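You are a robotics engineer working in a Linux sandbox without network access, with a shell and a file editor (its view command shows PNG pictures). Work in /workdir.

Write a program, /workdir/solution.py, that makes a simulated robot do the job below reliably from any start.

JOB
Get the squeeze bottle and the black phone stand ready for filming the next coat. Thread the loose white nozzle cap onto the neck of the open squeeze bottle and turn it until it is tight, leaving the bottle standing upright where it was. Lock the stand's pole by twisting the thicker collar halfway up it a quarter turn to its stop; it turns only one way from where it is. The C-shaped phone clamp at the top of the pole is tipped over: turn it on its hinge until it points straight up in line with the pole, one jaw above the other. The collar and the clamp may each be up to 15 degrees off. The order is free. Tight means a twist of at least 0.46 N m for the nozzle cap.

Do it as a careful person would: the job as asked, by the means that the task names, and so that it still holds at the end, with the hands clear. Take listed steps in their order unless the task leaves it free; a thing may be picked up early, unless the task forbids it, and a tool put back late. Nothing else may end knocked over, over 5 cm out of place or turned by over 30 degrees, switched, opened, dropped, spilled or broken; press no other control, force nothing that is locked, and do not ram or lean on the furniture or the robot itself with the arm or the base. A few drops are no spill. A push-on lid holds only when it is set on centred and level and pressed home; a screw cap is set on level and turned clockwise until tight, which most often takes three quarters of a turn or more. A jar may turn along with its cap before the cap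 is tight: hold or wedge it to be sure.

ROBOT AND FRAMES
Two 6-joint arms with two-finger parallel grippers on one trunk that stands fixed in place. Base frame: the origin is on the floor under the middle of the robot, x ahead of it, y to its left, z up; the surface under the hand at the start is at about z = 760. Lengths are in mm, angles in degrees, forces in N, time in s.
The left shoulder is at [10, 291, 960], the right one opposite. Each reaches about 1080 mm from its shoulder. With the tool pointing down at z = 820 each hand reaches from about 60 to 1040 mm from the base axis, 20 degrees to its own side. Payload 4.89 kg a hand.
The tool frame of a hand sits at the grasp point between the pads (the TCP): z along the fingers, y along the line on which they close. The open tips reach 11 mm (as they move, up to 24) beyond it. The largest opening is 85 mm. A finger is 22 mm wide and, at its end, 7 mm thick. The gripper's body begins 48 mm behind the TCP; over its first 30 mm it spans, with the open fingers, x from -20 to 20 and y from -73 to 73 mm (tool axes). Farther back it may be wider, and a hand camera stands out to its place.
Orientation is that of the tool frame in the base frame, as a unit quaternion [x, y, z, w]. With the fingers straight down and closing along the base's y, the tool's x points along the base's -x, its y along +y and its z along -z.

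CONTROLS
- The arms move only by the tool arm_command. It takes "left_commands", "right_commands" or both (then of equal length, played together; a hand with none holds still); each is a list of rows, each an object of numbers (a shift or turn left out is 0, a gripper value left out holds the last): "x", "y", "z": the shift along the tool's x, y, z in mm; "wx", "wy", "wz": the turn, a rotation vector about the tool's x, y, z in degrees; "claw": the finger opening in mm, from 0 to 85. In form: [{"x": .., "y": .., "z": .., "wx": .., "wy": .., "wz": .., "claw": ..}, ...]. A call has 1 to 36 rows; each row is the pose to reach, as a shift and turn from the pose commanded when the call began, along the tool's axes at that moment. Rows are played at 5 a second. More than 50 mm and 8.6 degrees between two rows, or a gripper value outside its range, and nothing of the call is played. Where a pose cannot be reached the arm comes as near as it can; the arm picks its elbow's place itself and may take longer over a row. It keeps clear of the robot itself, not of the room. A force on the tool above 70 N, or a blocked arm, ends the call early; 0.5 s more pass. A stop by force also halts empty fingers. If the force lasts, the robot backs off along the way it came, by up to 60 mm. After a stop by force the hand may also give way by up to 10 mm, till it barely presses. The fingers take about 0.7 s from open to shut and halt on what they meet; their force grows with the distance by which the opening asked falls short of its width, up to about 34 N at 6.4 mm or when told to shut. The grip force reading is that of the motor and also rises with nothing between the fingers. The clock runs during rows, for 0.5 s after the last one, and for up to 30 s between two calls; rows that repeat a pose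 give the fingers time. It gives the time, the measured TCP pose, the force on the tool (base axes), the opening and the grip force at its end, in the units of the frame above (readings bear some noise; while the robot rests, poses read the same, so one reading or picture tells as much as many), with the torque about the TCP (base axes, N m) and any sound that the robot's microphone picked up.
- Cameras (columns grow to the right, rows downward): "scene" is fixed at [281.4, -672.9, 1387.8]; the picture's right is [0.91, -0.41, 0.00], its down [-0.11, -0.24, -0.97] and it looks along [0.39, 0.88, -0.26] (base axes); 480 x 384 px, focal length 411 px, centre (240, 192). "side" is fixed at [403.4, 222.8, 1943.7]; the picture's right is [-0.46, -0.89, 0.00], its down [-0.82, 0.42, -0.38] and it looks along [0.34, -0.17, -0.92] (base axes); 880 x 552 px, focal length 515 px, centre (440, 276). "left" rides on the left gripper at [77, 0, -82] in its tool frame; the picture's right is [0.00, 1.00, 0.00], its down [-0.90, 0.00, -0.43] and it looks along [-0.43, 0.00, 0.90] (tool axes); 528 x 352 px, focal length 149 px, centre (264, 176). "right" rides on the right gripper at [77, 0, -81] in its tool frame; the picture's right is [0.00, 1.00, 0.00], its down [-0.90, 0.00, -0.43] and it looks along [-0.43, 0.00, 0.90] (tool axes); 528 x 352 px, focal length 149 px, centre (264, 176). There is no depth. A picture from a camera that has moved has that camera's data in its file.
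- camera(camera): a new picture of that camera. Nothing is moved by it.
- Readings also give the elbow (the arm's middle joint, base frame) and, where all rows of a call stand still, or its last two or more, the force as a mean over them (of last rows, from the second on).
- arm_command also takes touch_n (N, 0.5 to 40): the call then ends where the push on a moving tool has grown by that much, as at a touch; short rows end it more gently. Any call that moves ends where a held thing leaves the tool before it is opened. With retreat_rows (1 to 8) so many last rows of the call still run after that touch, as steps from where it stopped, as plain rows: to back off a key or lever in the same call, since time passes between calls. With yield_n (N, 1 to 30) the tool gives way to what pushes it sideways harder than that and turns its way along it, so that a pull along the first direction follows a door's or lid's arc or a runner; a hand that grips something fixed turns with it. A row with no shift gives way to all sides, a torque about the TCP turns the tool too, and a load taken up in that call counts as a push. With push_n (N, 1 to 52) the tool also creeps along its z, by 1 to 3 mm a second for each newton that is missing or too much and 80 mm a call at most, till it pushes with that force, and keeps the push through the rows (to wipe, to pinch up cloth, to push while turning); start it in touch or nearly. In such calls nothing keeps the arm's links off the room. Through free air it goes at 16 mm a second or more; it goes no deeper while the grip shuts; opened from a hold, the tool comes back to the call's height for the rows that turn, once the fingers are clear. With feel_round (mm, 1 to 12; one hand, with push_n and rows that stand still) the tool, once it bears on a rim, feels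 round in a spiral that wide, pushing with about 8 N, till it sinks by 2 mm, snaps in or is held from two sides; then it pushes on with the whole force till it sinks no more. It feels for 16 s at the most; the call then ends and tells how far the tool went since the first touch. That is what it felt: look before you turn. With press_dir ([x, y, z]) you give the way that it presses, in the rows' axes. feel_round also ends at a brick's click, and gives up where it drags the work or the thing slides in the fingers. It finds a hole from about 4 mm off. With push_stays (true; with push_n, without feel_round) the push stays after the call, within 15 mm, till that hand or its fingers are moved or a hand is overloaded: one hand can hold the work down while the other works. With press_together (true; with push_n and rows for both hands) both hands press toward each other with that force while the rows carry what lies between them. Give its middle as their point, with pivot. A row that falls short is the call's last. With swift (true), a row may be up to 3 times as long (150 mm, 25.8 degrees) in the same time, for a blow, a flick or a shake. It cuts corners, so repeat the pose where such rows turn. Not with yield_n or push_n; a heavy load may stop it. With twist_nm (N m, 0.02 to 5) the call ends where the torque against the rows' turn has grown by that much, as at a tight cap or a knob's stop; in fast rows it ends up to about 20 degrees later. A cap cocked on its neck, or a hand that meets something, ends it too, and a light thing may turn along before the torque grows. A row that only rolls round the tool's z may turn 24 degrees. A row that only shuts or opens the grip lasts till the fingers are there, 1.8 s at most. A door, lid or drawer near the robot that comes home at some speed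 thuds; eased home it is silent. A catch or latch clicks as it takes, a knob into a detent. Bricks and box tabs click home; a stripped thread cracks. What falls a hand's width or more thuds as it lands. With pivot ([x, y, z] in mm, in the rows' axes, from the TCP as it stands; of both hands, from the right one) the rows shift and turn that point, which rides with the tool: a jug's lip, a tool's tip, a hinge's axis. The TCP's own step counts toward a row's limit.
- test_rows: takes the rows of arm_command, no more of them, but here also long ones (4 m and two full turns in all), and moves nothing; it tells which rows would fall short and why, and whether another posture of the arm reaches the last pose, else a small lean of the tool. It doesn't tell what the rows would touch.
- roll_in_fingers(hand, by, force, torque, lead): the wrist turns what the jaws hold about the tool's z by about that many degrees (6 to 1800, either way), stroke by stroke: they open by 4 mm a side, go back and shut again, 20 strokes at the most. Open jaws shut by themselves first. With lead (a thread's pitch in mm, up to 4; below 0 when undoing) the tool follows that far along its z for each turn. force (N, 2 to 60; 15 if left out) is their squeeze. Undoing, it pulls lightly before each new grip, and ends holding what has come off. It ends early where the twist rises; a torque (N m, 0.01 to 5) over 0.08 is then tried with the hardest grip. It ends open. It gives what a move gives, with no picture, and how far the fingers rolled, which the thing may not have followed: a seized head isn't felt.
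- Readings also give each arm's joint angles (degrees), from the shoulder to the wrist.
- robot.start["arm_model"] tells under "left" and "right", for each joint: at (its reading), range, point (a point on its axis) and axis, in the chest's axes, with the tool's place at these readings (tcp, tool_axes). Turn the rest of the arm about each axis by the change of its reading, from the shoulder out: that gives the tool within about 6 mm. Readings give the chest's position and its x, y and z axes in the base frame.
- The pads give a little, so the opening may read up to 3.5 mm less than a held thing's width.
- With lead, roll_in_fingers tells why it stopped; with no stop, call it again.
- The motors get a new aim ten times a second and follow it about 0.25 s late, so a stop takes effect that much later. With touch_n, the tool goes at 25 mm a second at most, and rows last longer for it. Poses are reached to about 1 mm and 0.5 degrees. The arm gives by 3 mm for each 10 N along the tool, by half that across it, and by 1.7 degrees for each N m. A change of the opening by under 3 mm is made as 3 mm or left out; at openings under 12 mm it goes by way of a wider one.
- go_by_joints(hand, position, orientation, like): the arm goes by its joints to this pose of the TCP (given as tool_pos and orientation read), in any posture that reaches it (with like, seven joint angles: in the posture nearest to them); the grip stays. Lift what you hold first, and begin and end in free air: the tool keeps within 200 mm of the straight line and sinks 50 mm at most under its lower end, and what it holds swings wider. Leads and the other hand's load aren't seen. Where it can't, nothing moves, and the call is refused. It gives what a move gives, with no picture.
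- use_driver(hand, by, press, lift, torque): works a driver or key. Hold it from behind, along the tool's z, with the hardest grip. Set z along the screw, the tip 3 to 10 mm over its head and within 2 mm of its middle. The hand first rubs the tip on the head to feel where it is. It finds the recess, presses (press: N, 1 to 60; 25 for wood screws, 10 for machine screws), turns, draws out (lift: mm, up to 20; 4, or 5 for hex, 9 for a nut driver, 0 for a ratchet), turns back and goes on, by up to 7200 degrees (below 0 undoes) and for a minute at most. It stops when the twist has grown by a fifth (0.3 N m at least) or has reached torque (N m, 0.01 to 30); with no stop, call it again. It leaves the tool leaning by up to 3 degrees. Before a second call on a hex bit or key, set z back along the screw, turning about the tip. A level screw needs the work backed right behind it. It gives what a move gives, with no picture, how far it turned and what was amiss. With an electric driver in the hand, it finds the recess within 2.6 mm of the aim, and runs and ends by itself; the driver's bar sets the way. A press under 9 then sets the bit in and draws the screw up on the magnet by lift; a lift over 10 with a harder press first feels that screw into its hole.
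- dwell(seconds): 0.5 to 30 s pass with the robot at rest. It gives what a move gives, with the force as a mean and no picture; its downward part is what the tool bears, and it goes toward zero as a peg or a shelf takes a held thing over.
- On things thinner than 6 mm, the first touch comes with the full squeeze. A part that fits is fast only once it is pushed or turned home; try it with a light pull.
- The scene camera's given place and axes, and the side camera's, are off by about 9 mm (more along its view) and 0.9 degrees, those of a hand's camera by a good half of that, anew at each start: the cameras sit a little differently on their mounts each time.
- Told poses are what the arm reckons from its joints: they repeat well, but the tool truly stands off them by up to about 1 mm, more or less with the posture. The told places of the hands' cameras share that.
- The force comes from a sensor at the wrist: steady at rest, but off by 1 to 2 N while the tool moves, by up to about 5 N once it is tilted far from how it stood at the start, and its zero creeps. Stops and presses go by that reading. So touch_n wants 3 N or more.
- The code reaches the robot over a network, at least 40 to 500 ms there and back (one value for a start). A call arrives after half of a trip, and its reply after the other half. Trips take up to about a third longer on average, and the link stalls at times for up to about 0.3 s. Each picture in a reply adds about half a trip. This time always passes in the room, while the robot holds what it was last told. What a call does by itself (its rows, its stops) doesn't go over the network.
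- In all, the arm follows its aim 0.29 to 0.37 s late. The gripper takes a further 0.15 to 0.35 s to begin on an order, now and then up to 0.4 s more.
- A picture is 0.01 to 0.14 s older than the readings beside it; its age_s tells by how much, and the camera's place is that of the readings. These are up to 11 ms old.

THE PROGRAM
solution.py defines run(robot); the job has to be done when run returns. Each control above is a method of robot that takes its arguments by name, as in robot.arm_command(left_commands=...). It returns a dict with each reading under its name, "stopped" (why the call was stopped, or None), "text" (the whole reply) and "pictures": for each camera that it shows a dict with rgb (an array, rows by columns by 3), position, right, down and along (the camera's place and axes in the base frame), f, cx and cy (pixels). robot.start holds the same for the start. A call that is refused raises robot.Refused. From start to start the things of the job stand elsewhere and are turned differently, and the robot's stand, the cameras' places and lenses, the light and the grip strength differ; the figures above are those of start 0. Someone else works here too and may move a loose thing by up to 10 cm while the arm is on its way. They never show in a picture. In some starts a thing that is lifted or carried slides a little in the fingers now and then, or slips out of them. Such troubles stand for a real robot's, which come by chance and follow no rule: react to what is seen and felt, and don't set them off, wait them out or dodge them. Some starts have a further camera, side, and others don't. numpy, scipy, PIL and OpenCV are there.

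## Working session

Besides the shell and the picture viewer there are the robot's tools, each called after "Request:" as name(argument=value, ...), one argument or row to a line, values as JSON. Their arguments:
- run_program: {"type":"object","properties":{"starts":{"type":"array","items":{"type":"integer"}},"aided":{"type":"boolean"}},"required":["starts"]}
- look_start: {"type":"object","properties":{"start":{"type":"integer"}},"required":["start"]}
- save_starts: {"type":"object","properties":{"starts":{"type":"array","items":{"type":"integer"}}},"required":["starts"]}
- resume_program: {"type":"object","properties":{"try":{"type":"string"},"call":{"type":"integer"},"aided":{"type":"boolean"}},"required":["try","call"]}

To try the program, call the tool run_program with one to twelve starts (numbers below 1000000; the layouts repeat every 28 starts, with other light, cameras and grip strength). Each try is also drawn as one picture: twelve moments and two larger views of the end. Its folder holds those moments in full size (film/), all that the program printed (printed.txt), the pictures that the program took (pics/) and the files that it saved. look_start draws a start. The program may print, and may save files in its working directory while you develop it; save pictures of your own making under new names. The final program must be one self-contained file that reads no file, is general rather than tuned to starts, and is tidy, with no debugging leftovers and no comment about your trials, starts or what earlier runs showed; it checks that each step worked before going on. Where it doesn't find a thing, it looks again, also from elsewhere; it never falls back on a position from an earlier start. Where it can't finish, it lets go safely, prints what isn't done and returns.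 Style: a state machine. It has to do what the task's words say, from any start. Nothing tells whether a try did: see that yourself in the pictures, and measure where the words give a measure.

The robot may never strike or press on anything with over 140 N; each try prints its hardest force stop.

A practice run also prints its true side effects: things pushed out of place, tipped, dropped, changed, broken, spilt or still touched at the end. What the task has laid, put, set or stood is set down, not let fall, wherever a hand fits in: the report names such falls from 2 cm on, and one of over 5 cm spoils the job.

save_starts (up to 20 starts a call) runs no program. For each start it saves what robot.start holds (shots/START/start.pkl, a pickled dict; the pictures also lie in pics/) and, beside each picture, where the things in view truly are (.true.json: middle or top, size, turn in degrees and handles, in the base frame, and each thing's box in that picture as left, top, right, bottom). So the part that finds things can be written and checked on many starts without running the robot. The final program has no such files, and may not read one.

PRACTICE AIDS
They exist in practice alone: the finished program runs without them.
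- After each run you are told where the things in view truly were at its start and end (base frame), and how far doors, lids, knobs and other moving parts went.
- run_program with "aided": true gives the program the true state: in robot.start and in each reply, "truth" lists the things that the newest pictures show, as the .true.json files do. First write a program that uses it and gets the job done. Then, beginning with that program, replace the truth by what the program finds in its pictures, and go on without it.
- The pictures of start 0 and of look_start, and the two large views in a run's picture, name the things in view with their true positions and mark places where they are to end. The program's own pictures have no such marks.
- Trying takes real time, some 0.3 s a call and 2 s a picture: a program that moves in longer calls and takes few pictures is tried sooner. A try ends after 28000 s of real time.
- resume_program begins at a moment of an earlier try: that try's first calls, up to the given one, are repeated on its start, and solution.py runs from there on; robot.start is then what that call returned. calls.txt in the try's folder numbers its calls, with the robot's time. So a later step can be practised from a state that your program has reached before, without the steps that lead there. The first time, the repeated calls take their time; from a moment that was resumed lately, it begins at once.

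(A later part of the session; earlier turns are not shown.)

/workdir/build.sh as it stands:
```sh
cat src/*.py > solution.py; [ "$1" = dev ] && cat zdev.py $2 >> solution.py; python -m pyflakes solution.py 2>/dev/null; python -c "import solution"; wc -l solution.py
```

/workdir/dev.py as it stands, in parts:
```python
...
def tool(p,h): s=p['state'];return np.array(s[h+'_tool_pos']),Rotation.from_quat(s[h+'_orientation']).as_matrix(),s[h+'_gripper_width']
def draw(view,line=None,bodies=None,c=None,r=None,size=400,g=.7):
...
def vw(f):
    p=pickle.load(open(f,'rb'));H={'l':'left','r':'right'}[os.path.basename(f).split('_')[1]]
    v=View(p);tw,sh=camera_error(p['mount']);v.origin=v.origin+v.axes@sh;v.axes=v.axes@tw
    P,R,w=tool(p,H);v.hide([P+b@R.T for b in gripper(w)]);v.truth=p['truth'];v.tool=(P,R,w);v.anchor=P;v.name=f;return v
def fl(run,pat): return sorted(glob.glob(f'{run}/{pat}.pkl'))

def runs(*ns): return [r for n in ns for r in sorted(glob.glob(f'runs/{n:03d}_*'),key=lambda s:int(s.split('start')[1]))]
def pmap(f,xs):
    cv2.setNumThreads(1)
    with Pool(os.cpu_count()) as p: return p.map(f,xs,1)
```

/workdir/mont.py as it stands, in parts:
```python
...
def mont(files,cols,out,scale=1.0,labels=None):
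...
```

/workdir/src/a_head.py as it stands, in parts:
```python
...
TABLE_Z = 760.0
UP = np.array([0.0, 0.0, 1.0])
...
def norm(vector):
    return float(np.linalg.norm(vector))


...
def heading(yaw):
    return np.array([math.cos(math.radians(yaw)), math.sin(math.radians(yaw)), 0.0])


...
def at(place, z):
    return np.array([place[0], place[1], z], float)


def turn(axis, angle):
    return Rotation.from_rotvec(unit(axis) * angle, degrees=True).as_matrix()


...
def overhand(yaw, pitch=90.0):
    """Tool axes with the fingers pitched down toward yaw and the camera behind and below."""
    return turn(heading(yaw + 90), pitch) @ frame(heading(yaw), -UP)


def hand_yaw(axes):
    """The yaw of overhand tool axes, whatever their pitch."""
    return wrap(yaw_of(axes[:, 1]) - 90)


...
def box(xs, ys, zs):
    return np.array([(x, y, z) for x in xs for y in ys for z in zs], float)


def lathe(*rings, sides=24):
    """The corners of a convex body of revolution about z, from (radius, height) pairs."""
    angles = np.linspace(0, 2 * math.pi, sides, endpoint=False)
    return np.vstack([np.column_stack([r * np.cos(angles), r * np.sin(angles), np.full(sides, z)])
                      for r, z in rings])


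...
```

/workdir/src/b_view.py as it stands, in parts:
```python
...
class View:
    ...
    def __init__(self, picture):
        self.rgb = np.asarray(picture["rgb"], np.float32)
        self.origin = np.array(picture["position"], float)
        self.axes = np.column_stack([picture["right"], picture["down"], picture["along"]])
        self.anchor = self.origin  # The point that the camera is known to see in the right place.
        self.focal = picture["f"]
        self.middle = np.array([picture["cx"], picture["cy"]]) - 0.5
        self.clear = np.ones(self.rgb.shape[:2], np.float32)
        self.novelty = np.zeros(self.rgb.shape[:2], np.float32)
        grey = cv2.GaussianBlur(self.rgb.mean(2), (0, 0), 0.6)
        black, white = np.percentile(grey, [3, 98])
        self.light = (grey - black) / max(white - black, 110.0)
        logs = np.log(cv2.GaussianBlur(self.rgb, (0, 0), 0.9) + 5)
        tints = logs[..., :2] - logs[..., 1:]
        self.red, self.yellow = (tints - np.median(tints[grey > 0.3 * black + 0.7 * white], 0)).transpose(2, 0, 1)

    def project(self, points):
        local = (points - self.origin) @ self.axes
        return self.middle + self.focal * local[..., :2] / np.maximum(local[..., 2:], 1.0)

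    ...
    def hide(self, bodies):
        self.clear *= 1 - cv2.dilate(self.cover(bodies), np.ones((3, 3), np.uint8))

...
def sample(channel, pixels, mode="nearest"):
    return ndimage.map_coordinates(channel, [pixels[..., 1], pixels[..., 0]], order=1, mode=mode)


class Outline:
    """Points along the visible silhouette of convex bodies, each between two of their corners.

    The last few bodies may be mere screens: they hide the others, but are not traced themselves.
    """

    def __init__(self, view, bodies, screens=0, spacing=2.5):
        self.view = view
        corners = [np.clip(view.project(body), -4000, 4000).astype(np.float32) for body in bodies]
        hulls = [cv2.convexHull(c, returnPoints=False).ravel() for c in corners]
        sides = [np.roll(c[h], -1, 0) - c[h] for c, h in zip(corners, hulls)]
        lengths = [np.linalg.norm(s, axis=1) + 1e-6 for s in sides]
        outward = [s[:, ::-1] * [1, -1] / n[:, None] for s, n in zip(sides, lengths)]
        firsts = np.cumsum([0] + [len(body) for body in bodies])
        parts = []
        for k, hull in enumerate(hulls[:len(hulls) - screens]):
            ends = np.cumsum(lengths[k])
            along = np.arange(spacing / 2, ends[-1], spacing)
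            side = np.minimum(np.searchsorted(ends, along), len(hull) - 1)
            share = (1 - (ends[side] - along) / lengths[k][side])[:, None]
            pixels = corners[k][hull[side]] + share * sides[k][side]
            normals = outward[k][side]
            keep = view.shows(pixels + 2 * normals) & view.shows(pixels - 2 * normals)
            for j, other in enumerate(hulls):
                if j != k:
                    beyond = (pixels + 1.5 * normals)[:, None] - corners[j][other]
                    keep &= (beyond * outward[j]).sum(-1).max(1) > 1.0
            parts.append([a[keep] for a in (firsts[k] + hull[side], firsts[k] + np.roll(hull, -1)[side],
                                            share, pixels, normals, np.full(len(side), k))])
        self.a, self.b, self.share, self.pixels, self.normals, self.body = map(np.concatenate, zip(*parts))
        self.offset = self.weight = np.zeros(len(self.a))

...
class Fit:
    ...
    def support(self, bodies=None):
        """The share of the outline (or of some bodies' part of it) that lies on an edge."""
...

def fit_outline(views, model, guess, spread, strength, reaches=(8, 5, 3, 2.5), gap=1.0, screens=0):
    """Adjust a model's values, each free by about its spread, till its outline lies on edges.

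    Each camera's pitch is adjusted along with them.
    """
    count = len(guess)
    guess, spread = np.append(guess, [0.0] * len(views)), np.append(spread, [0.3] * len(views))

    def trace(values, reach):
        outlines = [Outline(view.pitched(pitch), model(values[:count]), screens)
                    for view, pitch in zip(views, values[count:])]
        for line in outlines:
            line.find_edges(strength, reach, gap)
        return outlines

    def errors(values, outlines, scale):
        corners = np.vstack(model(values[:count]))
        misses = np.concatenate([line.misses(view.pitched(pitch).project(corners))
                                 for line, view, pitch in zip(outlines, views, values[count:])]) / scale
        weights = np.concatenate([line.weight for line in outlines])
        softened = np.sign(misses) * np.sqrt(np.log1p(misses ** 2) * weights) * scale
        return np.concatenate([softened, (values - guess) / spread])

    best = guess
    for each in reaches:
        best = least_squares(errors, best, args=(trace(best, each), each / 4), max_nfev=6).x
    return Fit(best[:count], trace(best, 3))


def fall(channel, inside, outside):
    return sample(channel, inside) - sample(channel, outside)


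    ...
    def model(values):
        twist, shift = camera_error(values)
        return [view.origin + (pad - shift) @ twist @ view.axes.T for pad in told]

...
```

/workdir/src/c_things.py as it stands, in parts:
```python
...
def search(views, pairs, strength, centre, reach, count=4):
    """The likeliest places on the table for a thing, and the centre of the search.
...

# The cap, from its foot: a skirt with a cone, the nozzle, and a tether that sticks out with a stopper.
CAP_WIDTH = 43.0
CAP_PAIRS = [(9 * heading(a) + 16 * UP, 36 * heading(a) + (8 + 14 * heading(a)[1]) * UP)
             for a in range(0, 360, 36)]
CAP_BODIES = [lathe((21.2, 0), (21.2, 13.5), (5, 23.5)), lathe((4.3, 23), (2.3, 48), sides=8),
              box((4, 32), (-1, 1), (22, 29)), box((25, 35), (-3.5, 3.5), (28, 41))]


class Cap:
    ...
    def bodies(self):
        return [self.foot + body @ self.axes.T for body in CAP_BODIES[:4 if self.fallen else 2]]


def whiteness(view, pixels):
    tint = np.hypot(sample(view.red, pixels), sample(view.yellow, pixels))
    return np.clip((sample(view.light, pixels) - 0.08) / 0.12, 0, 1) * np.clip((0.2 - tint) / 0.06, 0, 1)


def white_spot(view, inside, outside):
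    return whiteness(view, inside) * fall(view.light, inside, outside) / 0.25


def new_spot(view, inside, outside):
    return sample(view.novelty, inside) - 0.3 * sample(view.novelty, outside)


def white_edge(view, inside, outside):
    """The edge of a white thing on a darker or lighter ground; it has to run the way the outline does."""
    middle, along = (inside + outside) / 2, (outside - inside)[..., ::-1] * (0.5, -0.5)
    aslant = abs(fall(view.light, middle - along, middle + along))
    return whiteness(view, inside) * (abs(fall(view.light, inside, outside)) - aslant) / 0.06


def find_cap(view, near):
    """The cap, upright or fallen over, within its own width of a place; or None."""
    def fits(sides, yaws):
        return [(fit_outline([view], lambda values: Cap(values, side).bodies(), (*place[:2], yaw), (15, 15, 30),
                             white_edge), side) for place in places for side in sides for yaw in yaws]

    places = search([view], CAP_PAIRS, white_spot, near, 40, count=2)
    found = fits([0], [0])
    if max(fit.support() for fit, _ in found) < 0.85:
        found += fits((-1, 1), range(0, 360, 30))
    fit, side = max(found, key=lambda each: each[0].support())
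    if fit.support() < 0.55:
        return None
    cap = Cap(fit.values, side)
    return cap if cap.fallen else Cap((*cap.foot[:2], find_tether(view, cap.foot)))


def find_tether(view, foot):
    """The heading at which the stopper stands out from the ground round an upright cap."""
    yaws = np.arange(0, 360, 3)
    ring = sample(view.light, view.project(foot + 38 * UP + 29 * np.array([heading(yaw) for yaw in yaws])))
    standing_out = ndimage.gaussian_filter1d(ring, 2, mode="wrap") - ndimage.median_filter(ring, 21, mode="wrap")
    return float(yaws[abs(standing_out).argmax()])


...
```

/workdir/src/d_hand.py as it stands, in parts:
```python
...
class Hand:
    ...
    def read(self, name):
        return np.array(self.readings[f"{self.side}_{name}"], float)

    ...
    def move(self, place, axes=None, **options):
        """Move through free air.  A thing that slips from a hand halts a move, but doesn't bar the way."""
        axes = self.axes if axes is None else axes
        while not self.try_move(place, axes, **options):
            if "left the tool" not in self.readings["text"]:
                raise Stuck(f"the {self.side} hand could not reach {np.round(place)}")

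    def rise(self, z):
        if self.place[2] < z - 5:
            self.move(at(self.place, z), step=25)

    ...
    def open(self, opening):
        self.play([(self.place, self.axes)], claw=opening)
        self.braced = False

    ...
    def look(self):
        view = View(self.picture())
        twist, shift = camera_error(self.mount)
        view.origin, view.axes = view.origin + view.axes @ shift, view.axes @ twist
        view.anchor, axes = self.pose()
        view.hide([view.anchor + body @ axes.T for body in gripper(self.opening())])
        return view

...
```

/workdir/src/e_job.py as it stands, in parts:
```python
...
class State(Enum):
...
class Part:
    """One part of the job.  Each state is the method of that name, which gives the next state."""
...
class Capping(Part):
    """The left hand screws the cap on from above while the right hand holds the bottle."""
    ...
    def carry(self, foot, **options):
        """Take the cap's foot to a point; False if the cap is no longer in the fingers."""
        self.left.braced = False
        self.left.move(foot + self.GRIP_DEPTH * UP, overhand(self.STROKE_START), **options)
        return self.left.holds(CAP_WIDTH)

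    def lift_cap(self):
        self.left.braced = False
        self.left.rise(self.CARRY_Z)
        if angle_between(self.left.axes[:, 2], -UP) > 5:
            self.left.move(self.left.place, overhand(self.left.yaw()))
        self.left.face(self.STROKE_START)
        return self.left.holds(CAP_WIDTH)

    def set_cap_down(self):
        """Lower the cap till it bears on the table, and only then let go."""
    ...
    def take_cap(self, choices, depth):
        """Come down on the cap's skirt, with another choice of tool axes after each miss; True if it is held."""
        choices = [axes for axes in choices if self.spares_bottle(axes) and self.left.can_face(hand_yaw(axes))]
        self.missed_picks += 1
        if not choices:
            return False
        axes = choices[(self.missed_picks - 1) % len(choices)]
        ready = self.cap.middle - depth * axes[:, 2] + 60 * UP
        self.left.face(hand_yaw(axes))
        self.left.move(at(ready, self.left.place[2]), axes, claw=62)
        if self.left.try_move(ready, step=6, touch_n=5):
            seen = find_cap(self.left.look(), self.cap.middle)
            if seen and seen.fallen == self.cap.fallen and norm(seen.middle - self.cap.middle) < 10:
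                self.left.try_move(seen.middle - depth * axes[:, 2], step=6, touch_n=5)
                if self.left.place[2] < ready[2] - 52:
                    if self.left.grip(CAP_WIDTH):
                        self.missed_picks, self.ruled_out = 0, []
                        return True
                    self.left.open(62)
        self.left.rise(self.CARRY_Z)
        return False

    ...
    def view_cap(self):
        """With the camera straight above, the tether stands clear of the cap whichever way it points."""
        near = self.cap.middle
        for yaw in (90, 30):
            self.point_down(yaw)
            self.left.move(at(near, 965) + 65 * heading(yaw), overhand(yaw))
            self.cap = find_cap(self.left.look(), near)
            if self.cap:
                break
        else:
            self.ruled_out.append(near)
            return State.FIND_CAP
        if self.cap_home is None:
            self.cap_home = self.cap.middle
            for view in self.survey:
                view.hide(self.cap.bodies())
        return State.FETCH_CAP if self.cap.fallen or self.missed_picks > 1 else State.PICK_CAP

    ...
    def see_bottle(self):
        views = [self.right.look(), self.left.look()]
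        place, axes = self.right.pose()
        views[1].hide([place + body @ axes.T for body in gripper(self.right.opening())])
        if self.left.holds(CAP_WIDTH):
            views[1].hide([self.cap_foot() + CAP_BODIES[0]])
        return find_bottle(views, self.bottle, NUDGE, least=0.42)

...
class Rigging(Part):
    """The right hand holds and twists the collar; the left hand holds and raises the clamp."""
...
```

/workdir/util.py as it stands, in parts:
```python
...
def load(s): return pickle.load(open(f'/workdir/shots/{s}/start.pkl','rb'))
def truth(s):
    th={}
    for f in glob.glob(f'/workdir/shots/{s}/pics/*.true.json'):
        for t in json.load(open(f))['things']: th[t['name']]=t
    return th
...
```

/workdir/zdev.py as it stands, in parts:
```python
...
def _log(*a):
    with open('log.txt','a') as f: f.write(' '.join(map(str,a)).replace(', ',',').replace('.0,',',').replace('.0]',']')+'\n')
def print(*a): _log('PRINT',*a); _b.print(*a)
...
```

View /workdir/v/a.png

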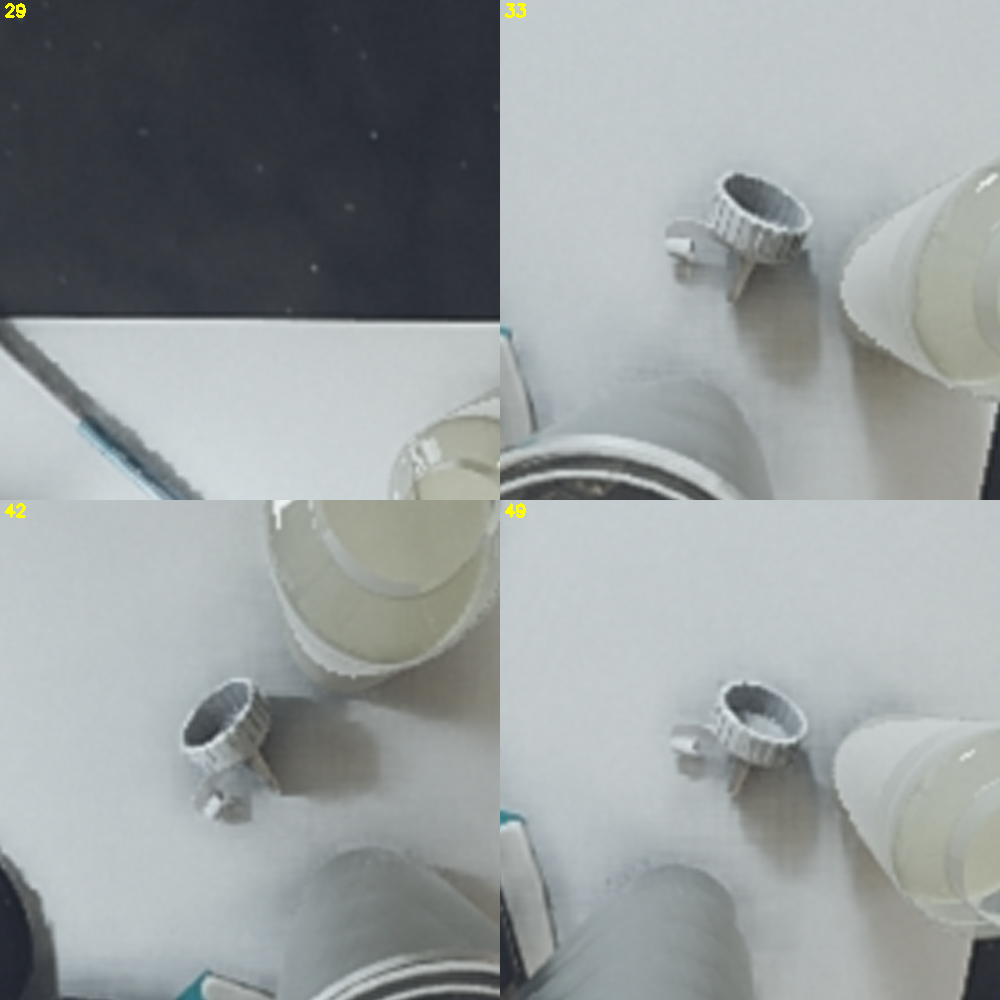

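```bash
cd /workdir && cp -r src src_v2 && python - <<'E'
import re
p='src/b_view.py';s=open(p).read()
s=s.replace('''    The last few bodies may be mere screens: they hide the others, but are not traced themselves.
    """

    def __init__(self, view, bodies, screens=0, spacing=2.5):''','''    The first few bodies may be marks, which lie in plain view on the others.  The last few may be
    screens, which hide the others but are not traced themselves.
    """

    def __init__(self, view, bodies, marks=0, screens=0, spacing=2.5):''')
s=s.replace("                if j != k:\n","                if j != k and min(j, k) >= marks:\n")
s=s.replace("gap=1.0, screens=0):","gap=1.0, **kinds):").replace("model(values[:count]), screens)","model(values[:count]), **kinds)")
s=s.replace('''        self.light = (grey - black) / max(white - black, 110.0)
''','''        self.light = (grey - black) / max(white - black, 110.0)
        self.detail = ndimage.gaussian_filter(abs(self.light - ndimage.median_filter(self.light, 7)), 2.5)
''')
open(p,'w').write(s)
p='src/c_things.py';s=open(p).read()
s=s.replace('''              box((4, 32), (-1, 1), (22, 29)), box((25, 35), (-3.5, 3.5), (28, 41))]
''','''              box((4, 32), (-1, 1), (22, 29)), box((25, 35), (-3.5, 3.5), (28, 41))]
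CAP_MOUTH = lathe((18, 0))
''')
s=s.replace('''        return [self.foot + body @ self.axes.T for body in CAP_BODIES[:4 if self.fallen else 2]]''','''        showing = [CAP_MOUTH] + CAP_BODIES if self.fallen else CAP_BODIES[:2]
        return [self.foot + body @ self.axes.T for body in showing]''')
s=s.replace('''def new_spot(''','''def cap_spot(view, inside, outside):
    """On a white ground the cap shows only by its ribs and rims."""
    return np.maximum(white_spot(view, inside, outside), fall(view.detail, inside, outside) / 0.03)


def new_spot(''')
s=s.replace('''    """The edge of a white thing on a darker or lighter ground; it has to run the way the outline does."""
    middle, along = (inside + outside) / 2, (outside - inside)[..., ::-1] * (0.5, -0.5)
    aslant = abs(fall(view.light, middle - along, middle + along))
    return whiteness(view, inside) * (abs(fall(view.light, inside, outside)) - aslant) / 0.06
''','''    """The edge of a white thing on any ground: sharper than a shadow's, and running as the outline does."""
    middle, across = (inside + outside) / 2, (outside - inside) / 2
    along = across[..., ::-1] * (1, -1)
    step, slope, aslant = (fall(view.light, middle - half, middle + half) for half in (across, 3 * across, along))
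    return whiteness(view, inside) * (abs(step - slope / 3) - aslant / 2) / 0.035
''')
s=s.replace("white_edge), side) for place in places for side in sides for yaw in yaws]","white_edge, marks=abs(side)), side)\n                for place in places for side in sides for yaw in yaws]")
s=s.replace("search([view], CAP_PAIRS, white_spot, near, 40, count=2)","search([view], CAP_PAIRS, cap_spot, near, 40, count=2)")
open(p,'w').write(s)
E
cat > t11.py <<'E'
from dev import *
import dev
def one(f):
    v=vw(f);t=v.truth['nozzle cap'];S=[]
    fo=fit_outline
    def g(*a,**k): r=fo(*a,**k);S.append((round(float(r.support()),2),k.get('marks'),r));return r
    dev.fit_outline=g
    near=v.tool[0]-65*heading(hand_yaw(v.tool[1])) if 'view_cap' in f else np.array(t['centre'],float)
    t0=time.process_time();c=find_cap(v,near);dev.fit_outline=fo
    b=max(S,key=lambda s:s[0]);up=max(s[0] for s in S if not s[1]);fa=max([s[0] for s in S if s[1]]+[0])
    im=draw(v,b[2].outlines[0],c=v.project(np.array(t['centre'],float)) if norm((near-t['centre'])[:2])<70 else v.project(at(near,780)),r=40 if 'view' in f else 50,size=220,g=1)
    return f,t,c,up,fa,im,time.process_time()-t0,norm((near-t['centre'])[:2])
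fs=[f for r in runs(*map(int,sys.argv[2:])) for p in('*view_cap','*pick_cap','*fetch_cap') for f in fl(r,p)]
def want(f):
    t=pickle.load(open(f,'rb'))['truth']['nozzle cap'];m=sys.argv[1]
    return m=='all' or (m=='mat' and t['centre'][0]>540) or (m=='odd' and (t['tilt']>5 or t['centre'][0]>540))
fs=[f for f in fs if want(f)]
R=pmap(one,fs);ims=[];lab=[];ups=[]
for f,t,c,up,fa,im,dt,d in R:
    if t['tilt']<5 and c and not c.fallen and up>.85 and norm((c.middle-t['centre'])[:2])<4: ups.append(up);continue
    print(len(ims),f[5:-4],t['centre'],t['tilt'],'d',round(d),'->',c and (c.middle[:2].round(),round(c.yaw),c.fallen),up,fa,'%.1fs'%dt);lab.append(str(len(ims)));ims.append(im)
print('good upright',len(ups),sorted(ups)[:8])
if ims: mont(ims[:42],7,'v/a.png',1,lab)
E
python t11.py all 14 15
```

```text
0 014_start20/10_l_view_cap [450.0, 50.0, 784.0] 0 d 372 -> (array([831., 151.]), 183, True) 0.47 0.62 1.5s
1 014_start20/12_l_view_cap [450.0, 50.0, 784.0] 0 d 477 -> (array([822., 364.]), -18, True) 0.6 0.64 1.5s
2 014_start20/13_l_view_cap [450.0, 50.0, 784.0] 0 d 473 -> (array([720., 434.]), 108, False) 0.97 0 0.0s
3 014_start20/15_l_view_cap [450.0, 50.0, 784.0] 0 d 476 -> (array([721., 432.]), 354, False) 0.97 0 0.0s
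4 014_start20/16_l_view_cap [450.0, 50.0, 784.0] 0 d 468 -> (array([723., 434.]), 21, False) 1.0 0 0.0s
5 014_start20/18_l_view_cap [450.0, 50.0, 784.0] 0 d 480 -> (array([723., 434.]), 24, False) 0.97 0 0.0s
6 014_start20/19_l_view_cap [450.0, 50.0, 784.0] 0 d 470 -> (array([722., 433.]), 24, False) 0.94 0 0.0s
7 014_start20/21_l_view_cap [450.0, 50.0, 784.0] 0 d 480 -> (array([719., 433.]), 90, False) 0.94 0 0.0s
8 014_start20/22_l_view_cap [450.0, 50.0, 784.0] 0 d 478 -> (array([833., 330.]), 350, True) 0.59 0.62 1.5s
9 014_start20/23_l_view_cap [450.0, 50.0, 784.0] 0 d 471 -> (array([722., 432.]), 27, False) 0.94 0 0.0s
10 014_start20/14_l_pick_cap [450.0, 50.0, 784.0] 0 d 0 -> None 0.0 0.0 0.7s
11 014_start20/17_l_pick_cap [450.0, 50.0, 784.0] 0 d 0 -> None 0.0 0.0 0.4s
12 014_start20/20_l_pick_cap [450.0, 50.0, 784.0] 0 d 0 -> None 0.0 0.0 0.6s
13 015_start0/17_l_view_cap [435.0, 357.0, 774.0] 118 d 15 -> (array([447., 349.]), 138, True) 0.78 0.99 1.0s
14 015_start0/33_l_view_cap [679.0, 187.0, 775.0] 118 d 28 -> (array([675., 175.]), 68, True) 0.7 0.82 1.6s
15 015_start0/34_l_view_cap [679.0, 187.0, 775.0] 118 d 29 -> (array([674., 175.]), 65, True) 0.6 0.82 1.6s
16 015_start0/35_l_view_cap [679.0, 187.0, 775.0] 118 d 29 -> (array([674., 175.]), 66, True) 0.59 0.78 1.6s
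17 015_start0/36_l_view_cap [679.0, 187.0, 775.0] 118 d 30 -> (array([674., 176.]), 64, True) 0.65 0.87 1.6s
18 015_start0/37_l_view_cap [679.0, 187.0, 775.0] 118 d 30 -> (array([674., 176.]), 63, True) 0.61 0.83 1.5s
19 015_start0/38_l_view_cap [679.0, 187.0, 775.0] 118 d 30 -> (array([674., 175.]), 71, True) 0.52 0.86 1.6s
20 015_start0/39_l_view_cap [679.0, 187.0, 775.0] 118 d 29 -> (array([674., 176.]), 64, True) 0.67 0.85 1.5s
21 015_start0/40_l_view_cap [679.0, 187.0, 775.0] 118 d 31 -> (array([675., 175.]), 65, True) 0.66 0.81 1.6s
22 015_start0/41_l_view_cap [679.0, 187.0, 775.0] 118 d 28 -> (array([675., 176.]), 69, True) 0.59 0.83 1.6s
23 015_start0/42_l_view_cap [679.0, 187.0, 775.0] 118 d 28 -> (array([675., 174.]), 65, True) 0.71 0.81 1.5s
24 015_start0/48_l_view_cap [679.0, 187.0, 775.0] 118 d 22 -> (array([673., 176.]), 60, True) 0.71 0.83 1.0s
25 015_start0/49_l_view_cap [679.0, 187.0, 775.0] 118 d 11 -> (array([673., 177.]), 61, True) 0.56 0.86 1.6s
26 015_start0/50_l_view_cap [679.0, 187.0, 775.0] 118 d 11 -> (array([674., 176.]), 65, True) 0.68 0.84 1.6s
27 015_start0/18_l_fetch_cap [435.0, 357.0, 774.0] 118 d 0 -> None 0.49 0.52 1.1s
28 015_start2/17_l_view_cap [429.0, 166.0, 774.0] 118 d 11 -> (array([440., 153.]), 141, True) 0.67 0.97 1.0s
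29 015_start2/26_l_view_cap [475.0, 334.0, 774.0] 118 d 11 -> (array([461., 325.]), 25, True) 0.76 0.93 1.1s
30 015_start2/18_l_fetch_cap [429.0, 166.0, 774.0] 118 d 0 -> None 0.49 0.52 1.2s
31 015_start2/27_l_fetch_cap [475.0, 334.0, 774.0] 118 d 0 -> (array([464., 327.]), 25, True) 0.53 0.81 1.1s
32 015_start3/24_l_view_cap [430.0, -8.0, 774.0] 118 d 13 -> (array([438., -21.]), 113, True) 0.73 0.99 1.3s
33 015_start3/33_l_view_cap [507.0, 140.0, 774.0] 118 d 7 -> (array([494., 137.]), 16, True) 0.7 0.93 1.1s
34 015_start3/25_l_fetch_cap [430.0, -8.0, 774.0] 118 d 0 -> (array([437., -22.]), 118, True) 0.52 0.64 1.2s
35 015_start3/34_l_fetch_cap [507.0, 140.0, 774.0] 118 d 0 -> (array([493., 137.]), 14, True) 0.48 0.75 1.1s
36 015_start7/17_l_view_cap [335.0, -60.0, 774.0] 118 d 15 -> (array([330., -75.]), 68, True) 0.73 0.94 1.7s
37 015_start7/26_l_view_cap [355.0, 66.0, 773.0] 117 d 13 -> (array([363.,  53.]), 123, True) 0.73 0.78 1.1s
38 015_start7/35_l_view_cap [392.0, -158.0, 774.0] 118 d 11 -> (array([ 407., -156.]), 193, True) 0.55 0.94 1.2s
39 015_start7/18_l_fetch_cap [335.0, -60.0, 774.0] 118 d 0 -> (array([331., -73.]), 69, True) 0.46 0.6 1.2s
40 015_start7/27_l_fetch_cap [355.0, 66.0, 773.0] 117 d 0 -> None 0.54 0.53 1.2s
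41 015_start7/36_l_fetch_cap [392.0, -158.0, 774.0] 118 d 0 -> (array([ 406., -155.]), 192, True) 0.46 0.81 1.3s
good upright 36 [0.93, 0.94, 0.94, 0.94, 0.94, 0.95, 0.96, 0.96]
```

View /workdir/v/a.png

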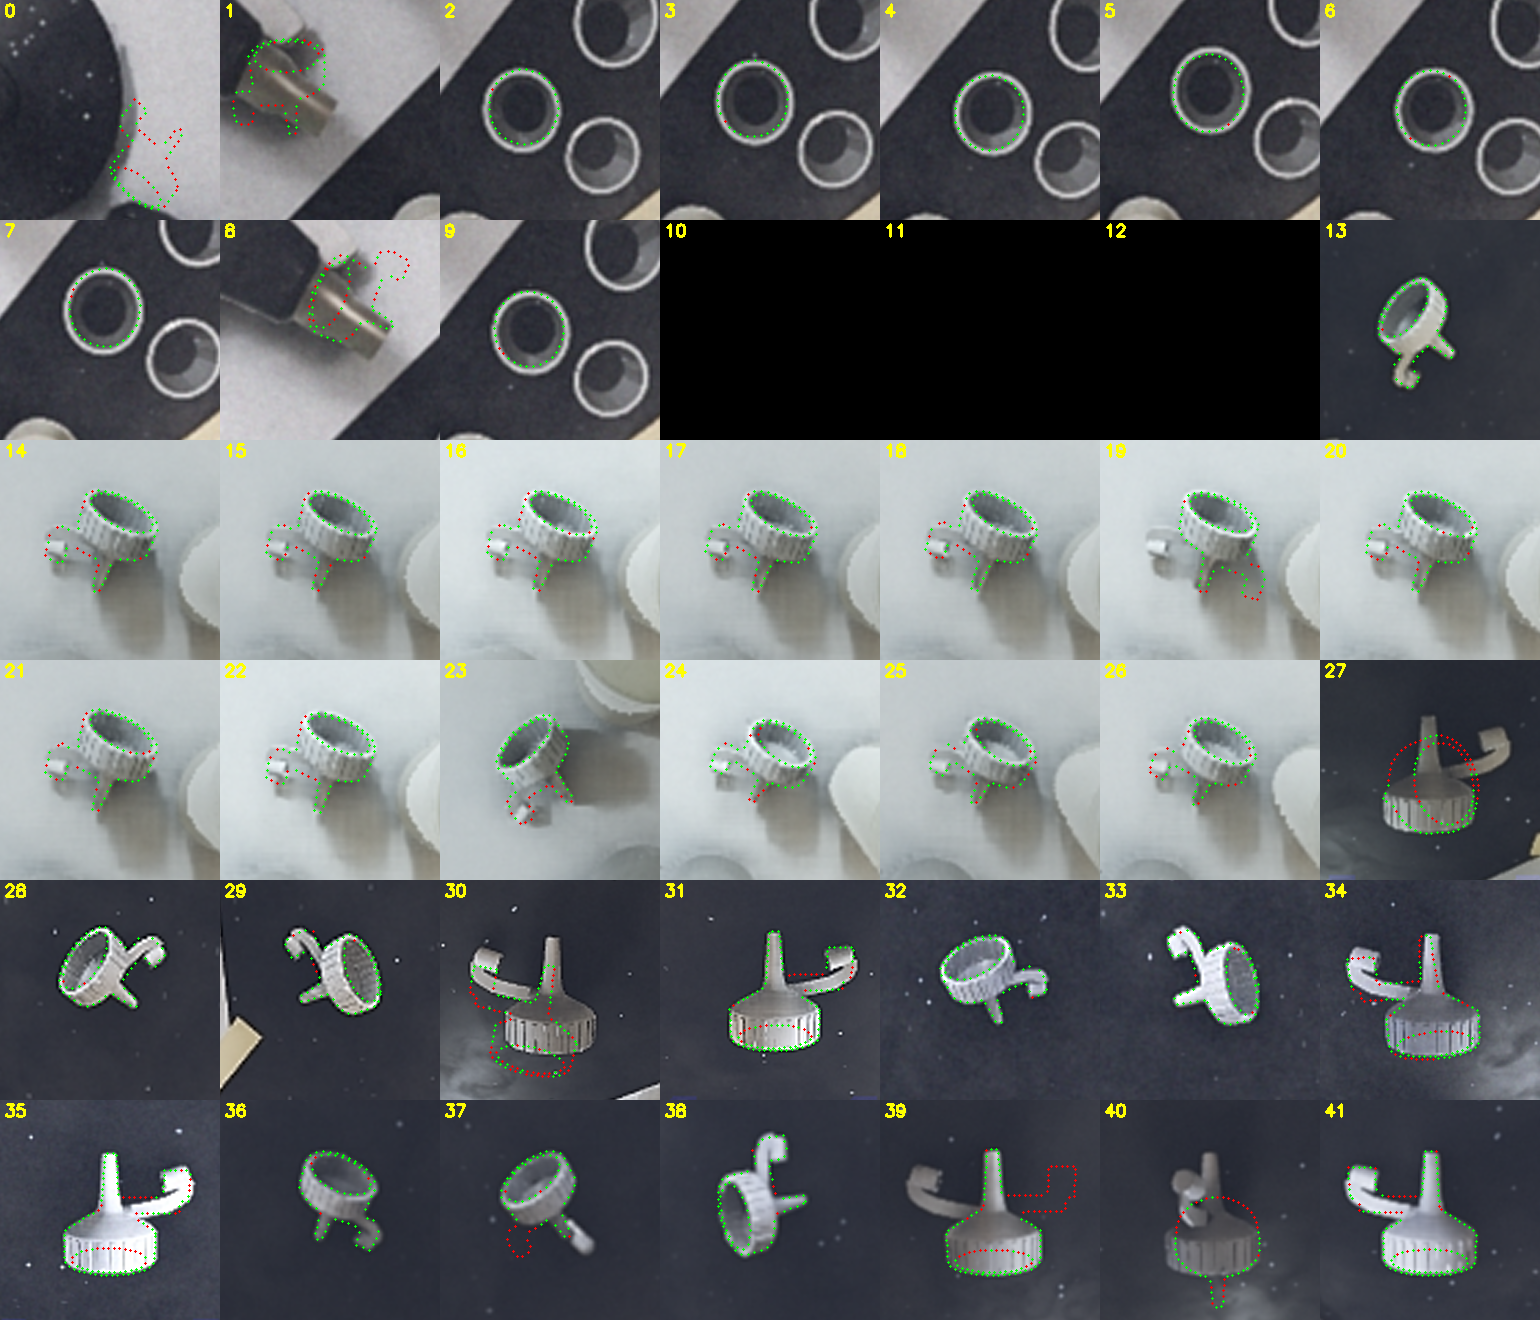

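```bash
cd /workdir && python - <<'E'
p='src/c_things.py';s=open(p).read()
a=s.index("# The cap, from its foot");b=s.index("def whiteness")
s=s[:a]+'''# The cap, from its foot: a skirt with a cone, and the nozzle.  A tether with a stopper sticks out sideways.
CAP_WIDTH = 43.0
CAP_PAIRS = [(9 * heading(a) + 16 * UP, 36 * heading(a) + (8 + 14 * heading(a)[1]) * UP)
             for a in range(0, 360, 36)]
MOUTH = lathe((18, 0))
SKIRT = lathe((21.2, 0), (21.2, 13.5), (5, 23.5))
NOZZLE = lathe((4.3, 23), (2.3, 48), sides=8)


class Cap:
    """The cap on the table.

    Upright, its yaw is the tether's heading.  Fallen over, it rests on its skirt and its nozzle,
    with its mouth tipped upward, and its yaw is the nozzle's heading.
    """
    FALLEN_TILT = 118.0

    def __init__(self, values, fallen=False):
        self.values, self.yaw, self.fallen = values, values[2], fallen
        self.axes = turn(UP, self.yaw) @ turn((0, 1, 0), self.FALLEN_TILT * fallen)
        self.middle = at(values, TABLE_Z + (22 if fallen else 7))
        self.foot = self.middle - 7 * self.axes[:, 2]

    def placed(self, bodies):
        return [self.foot + body @ self.axes.T for body in bodies]


'''+s[b:]
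a=s.index("def find_cap(");b=s.index("def find_tether")
s=s[:a]+'''def fit_cap(view, guess):
    """The cap as a picture shows it near a guess, and how well the picture bears it out."""
    marks = [MOUTH] if (view.origin - guess.foot) @ guess.axes[:, 2] < 0 else []
    bodies = marks + [SKIRT, NOZZLE]
    fit = fit_outline([view], lambda values: Cap(values, guess.fallen).placed(bodies), guess.values, (15, 15, 30),
                      white_edge, marks=len(marks))
    return Cap(fit.values, guess.fallen), fit.support()


def find_cap(view, near):
    """The cap, upright or fallen over, within its own width of a place; or None."""
    places = search([view], CAP_PAIRS, cap_spot, near, 40, count=2)
    found = [fit_cap(view, Cap((*place[:2], 0))) for place in places]
    if max(support for _, support in found) < 0.9:
        found += [fit_cap(view, Cap((*place[:2], yaw), fallen=True)) for place in places for yaw in range(0, 360, 30)]
    cap, support = max(found, key=lambda each: each[1])
    if support < 0.7:
        return None
    return cap if cap.fallen else Cap((*cap.foot[:2], find_tether(view, cap.foot)))


'''+s[b:]
s=s.replace("return whiteness(view, inside) * (abs(step - slope / 3) - aslant / 2) / 0.035","return whiteness(view, inside - across) * (abs(step - slope / 3) - abs(aslant) / 2) / 0.035")
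open(p,'w').write(s)
p='src/e_job.py';s=open(p).read()
s=s.replace('''            seen = find_cap(self.left.look(), self.cap.middle)
            if seen and seen.fallen == self.cap.fallen and norm(seen.middle - self.cap.middle) < 10:''','''            seen, support = fit_cap(self.left.look(), self.cap)
            if support > 0.45 and norm(seen.middle - self.cap.middle) < 10:''')
s=s.replace("view.hide(self.cap.bodies())","view.hide(self.cap.placed([SKIRT, NOZZLE]))").replace("CAP_BODIES[0]","SKIRT")
open(p,'w').write(s)
E
cat > t11.py <<'E'
from dev import *
import dev
def one(f):
    v=vw(f);t=v.truth['nozzle cap'];S=[]
    fo=fit_outline
    def g(*a,**k): r=fo(*a,**k);S.append((round(float(r.support()),2),k.get('marks'),r));return r
    def nr(v): return v.tool[0]-65*heading(hand_yaw(v.tool[1]))
    t0=time.process_time()
    if 'view_cap' in f:
        near=nr(v);dev.fit_outline=g;c=find_cap(v,near)
    else:
        v0=vw(fl(os.path.dirname(f),'%02d_*'%(int(os.path.basename(f).split('_')[0])-1))[0]);near=nr(v0);c=find_cap(v0,near)
        if not c: return None
        dev.fit_outline=g;c=fit_cap(v,c)[0]
    dev.fit_outline=fo
    b=max(S,key=lambda s:s[0]);up=max([s[0] for s in S if not s[1]]+[0]);fa=max([s[0] for s in S if s[1]]+[0])
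    im=draw(v,b[2].outlines[0],c=v.project(np.array(t['centre'],float)) if norm((near-t['centre'])[:2])<70 else v.project(at(near,780)),r=40 if 'view' in f else 50,size=200,g=1)
    return f,t,c,up,fa,im,time.process_time()-t0,norm((near-t['centre'])[:2])
fs=sorted(f for r in runs(*map(int,sys.argv[2:])) for p in('*view_cap','*pick_cap','*fetch_cap') for f in fl(r,p))
def want(f):
    t=pickle.load(open(f,'rb'))['truth']['nozzle cap'];m=sys.argv[1]
    return m=='all' or (m=='mat' and t['centre'][0]>540) or (m=='odd' and (t['tilt']>5 or t['centre'][0]>540))
fs=[f for f in fs if want(f)]
R=[r for r in pmap(one,fs) if r];ims=[];lab=[];ups=[];fas=[]
for f,t,c,up,fa,im,dt,d in R:
    if t['tilt']<5 and c and not c.fallen and up>.85 and norm((c.middle-t['centre'])[:2])<4: ups.append(up);continue
    if t['tilt']>90 and c and c.fallen and max(up,fa)>.85 and norm((c.middle-t['centre'])[:2])<18: fas.append(max(up,fa));continue
    print(len(ims),f[9:-8],np.array(t['centre'][:2],int),t['tilt'],'d',round(d),'->',c and (c.middle[:2].round().astype(int).tolist(),round(c.yaw),c.fallen),up,fa);lab.append(str(len(ims)));ims.append(im)
print('good upright',len(ups),sorted(ups)[:8],'fallen',len(fas),sorted(fas)[:8])
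if ims: mont(ims[:42],7,'v/a.png',1,lab)
E
python t11.py all 14 15
```

```text
0 start20/10_l_view [450  50] 0 d 372 -> ([841, 153], 223, True) 0.33 0.7
1 start20/12_l_view [450  50] 0 d 477 -> None 0.47 0.62
2 start20/13_l_view [450  50] 0 d 473 -> ([721, 433], 270, False) 0.88 0.6
3 start20/14_l_pick [450  50] 0 d 473 -> ([715, 443], 284, False) 0.52 0
4 start20/15_l_view [450  50] 0 d 476 -> ([722, 432], 354, False) 0.91 0
5 start20/16_l_view [450  50] 0 d 468 -> ([722, 433], 21, False) 0.88 0.6
6 start20/17_l_pick [450  50] 0 d 468 -> ([734, 445], 14, False) 0.73 0
7 start20/18_l_view [450  50] 0 d 480 -> ([721, 432], 30, False) 0.88 0.58
8 start20/19_l_view [450  50] 0 d 470 -> ([721, 433], 45, False) 0.91 0
9 start20/20_l_pick [450  50] 0 d 470 -> ([726, 444], 27, False) 0.49 0
10 start20/21_l_view [450  50] 0 d 480 -> ([721, 432], 120, False) 0.82 0.56
11 start20/22_l_view [450  50] 0 d 478 -> None 0.49 0.62
12 start20/23_l_view [450  50] 0 d 471 -> ([721, 433], 24, False) 0.88 0.67
13 start0/20_l_pick [448  47] 0 d 5 -> ([449, 46], 207, False) 0.85 0
14 start0/48_l_view [679 187] 118 d 22 -> ([675, 175], 68, True) 0.74 0.83
15 start0/49_l_view [679 187] 118 d 11 -> ([676, 176], 60, True) 0.68 0.85
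16 start7/27_l_fetch [355  66] 117 d 13 -> ([363, 55], 122, True) 0.81 0
good upright 35 [0.89, 0.9, 0.9, 0.92, 0.92, 0.96, 0.96, 0.96] fallen 26 [0.87, 0.88, 0.88, 0.88, 0.89, 0.89, 0.9, 0.9]
```

```bash
cd /workdir && python - <<'E'
p='src/c_things.py';s=open(p).read()
s=s.replace('''    if support < 0.7:
        return None
    return cap if''','''    if support < 0.72 or np.median(sample(view.light, view.project(cap.middle + lathe((12, 5))))) < 0.25:
        return None
    return cap if''')
open(p,'w').write(s)
E
cat > hmat.py <<'E'


def hook(p):
    import random
    rnd=random.Random(int(p.start['pictures']['left']['rgb'].sum())+SEED);n=[0]
    def carry_cap(s):
        n[0]+=1
        if n[0]>DROPS: s.left.open(60);s.left.rise(990);print('all drops recovered');return State.DONE
        s.left.braced=False;s.lift_cap()
        for _ in range(50):
            q=s.bottle+rnd.uniform(80,110)*heading(rnd.uniform(-150,-80))
            if q[0]>620: break
        s.carry(at(q,s.CARRY_Z-24.5))
        _log('STATE DROP',s.left.place)
        if n[0]==1: s.set_cap_down()
        else: s.left.move(at(q,900),overhand(90,120));s.left.open(48)
        return State.FIND_CAP
    Capping.carry_cap=carry_cap;Rigging.FIRST=State.DONE;Part.MOST_VISITS=9
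DROPS=2;SEED=0
E
python t11.py all 14 15 | tail -12; sh build.sh dev hmat.py
```

```text
3 start20/15_l_view [450  50] 0 d 476 -> None 0.91 0
4 start20/16_l_view [450  50] 0 d 468 -> None 0.88 0.6
5 start20/18_l_view [450  50] 0 d 480 -> None 0.88 0.58
6 start20/19_l_view [450  50] 0 d 470 -> None 0.91 0
7 start20/21_l_view [450  50] 0 d 480 -> None 0.82 0.56
8 start20/22_l_view [450  50] 0 d 478 -> None 0.49 0.62
9 start20/23_l_view [450  50] 0 d 471 -> None 0.88 0.67
10 start0/20_l_pick [448  47] 0 d 5 -> ([449, 46], 207, False) 0.85 0
11 start0/48_l_view [679 187] 118 d 22 -> ([675, 175], 68, True) 0.74 0.83
12 start0/49_l_view [679 187] 118 d 11 -> ([676, 176], 60, True) 0.68 0.85
13 start7/27_l_fetch [355  66] 117 d 13 -> ([363, 55], 122, True) 0.81 0
good upright 35 [0.89, 0.9, 0.9, 0.92, 0.92, 0.96, 0.96, 0.96] fallen 26 [0.87, 0.88, 0.88, 0.88, 0.89, 0.89, 0.9, 0.9]
1254 solution.py
```

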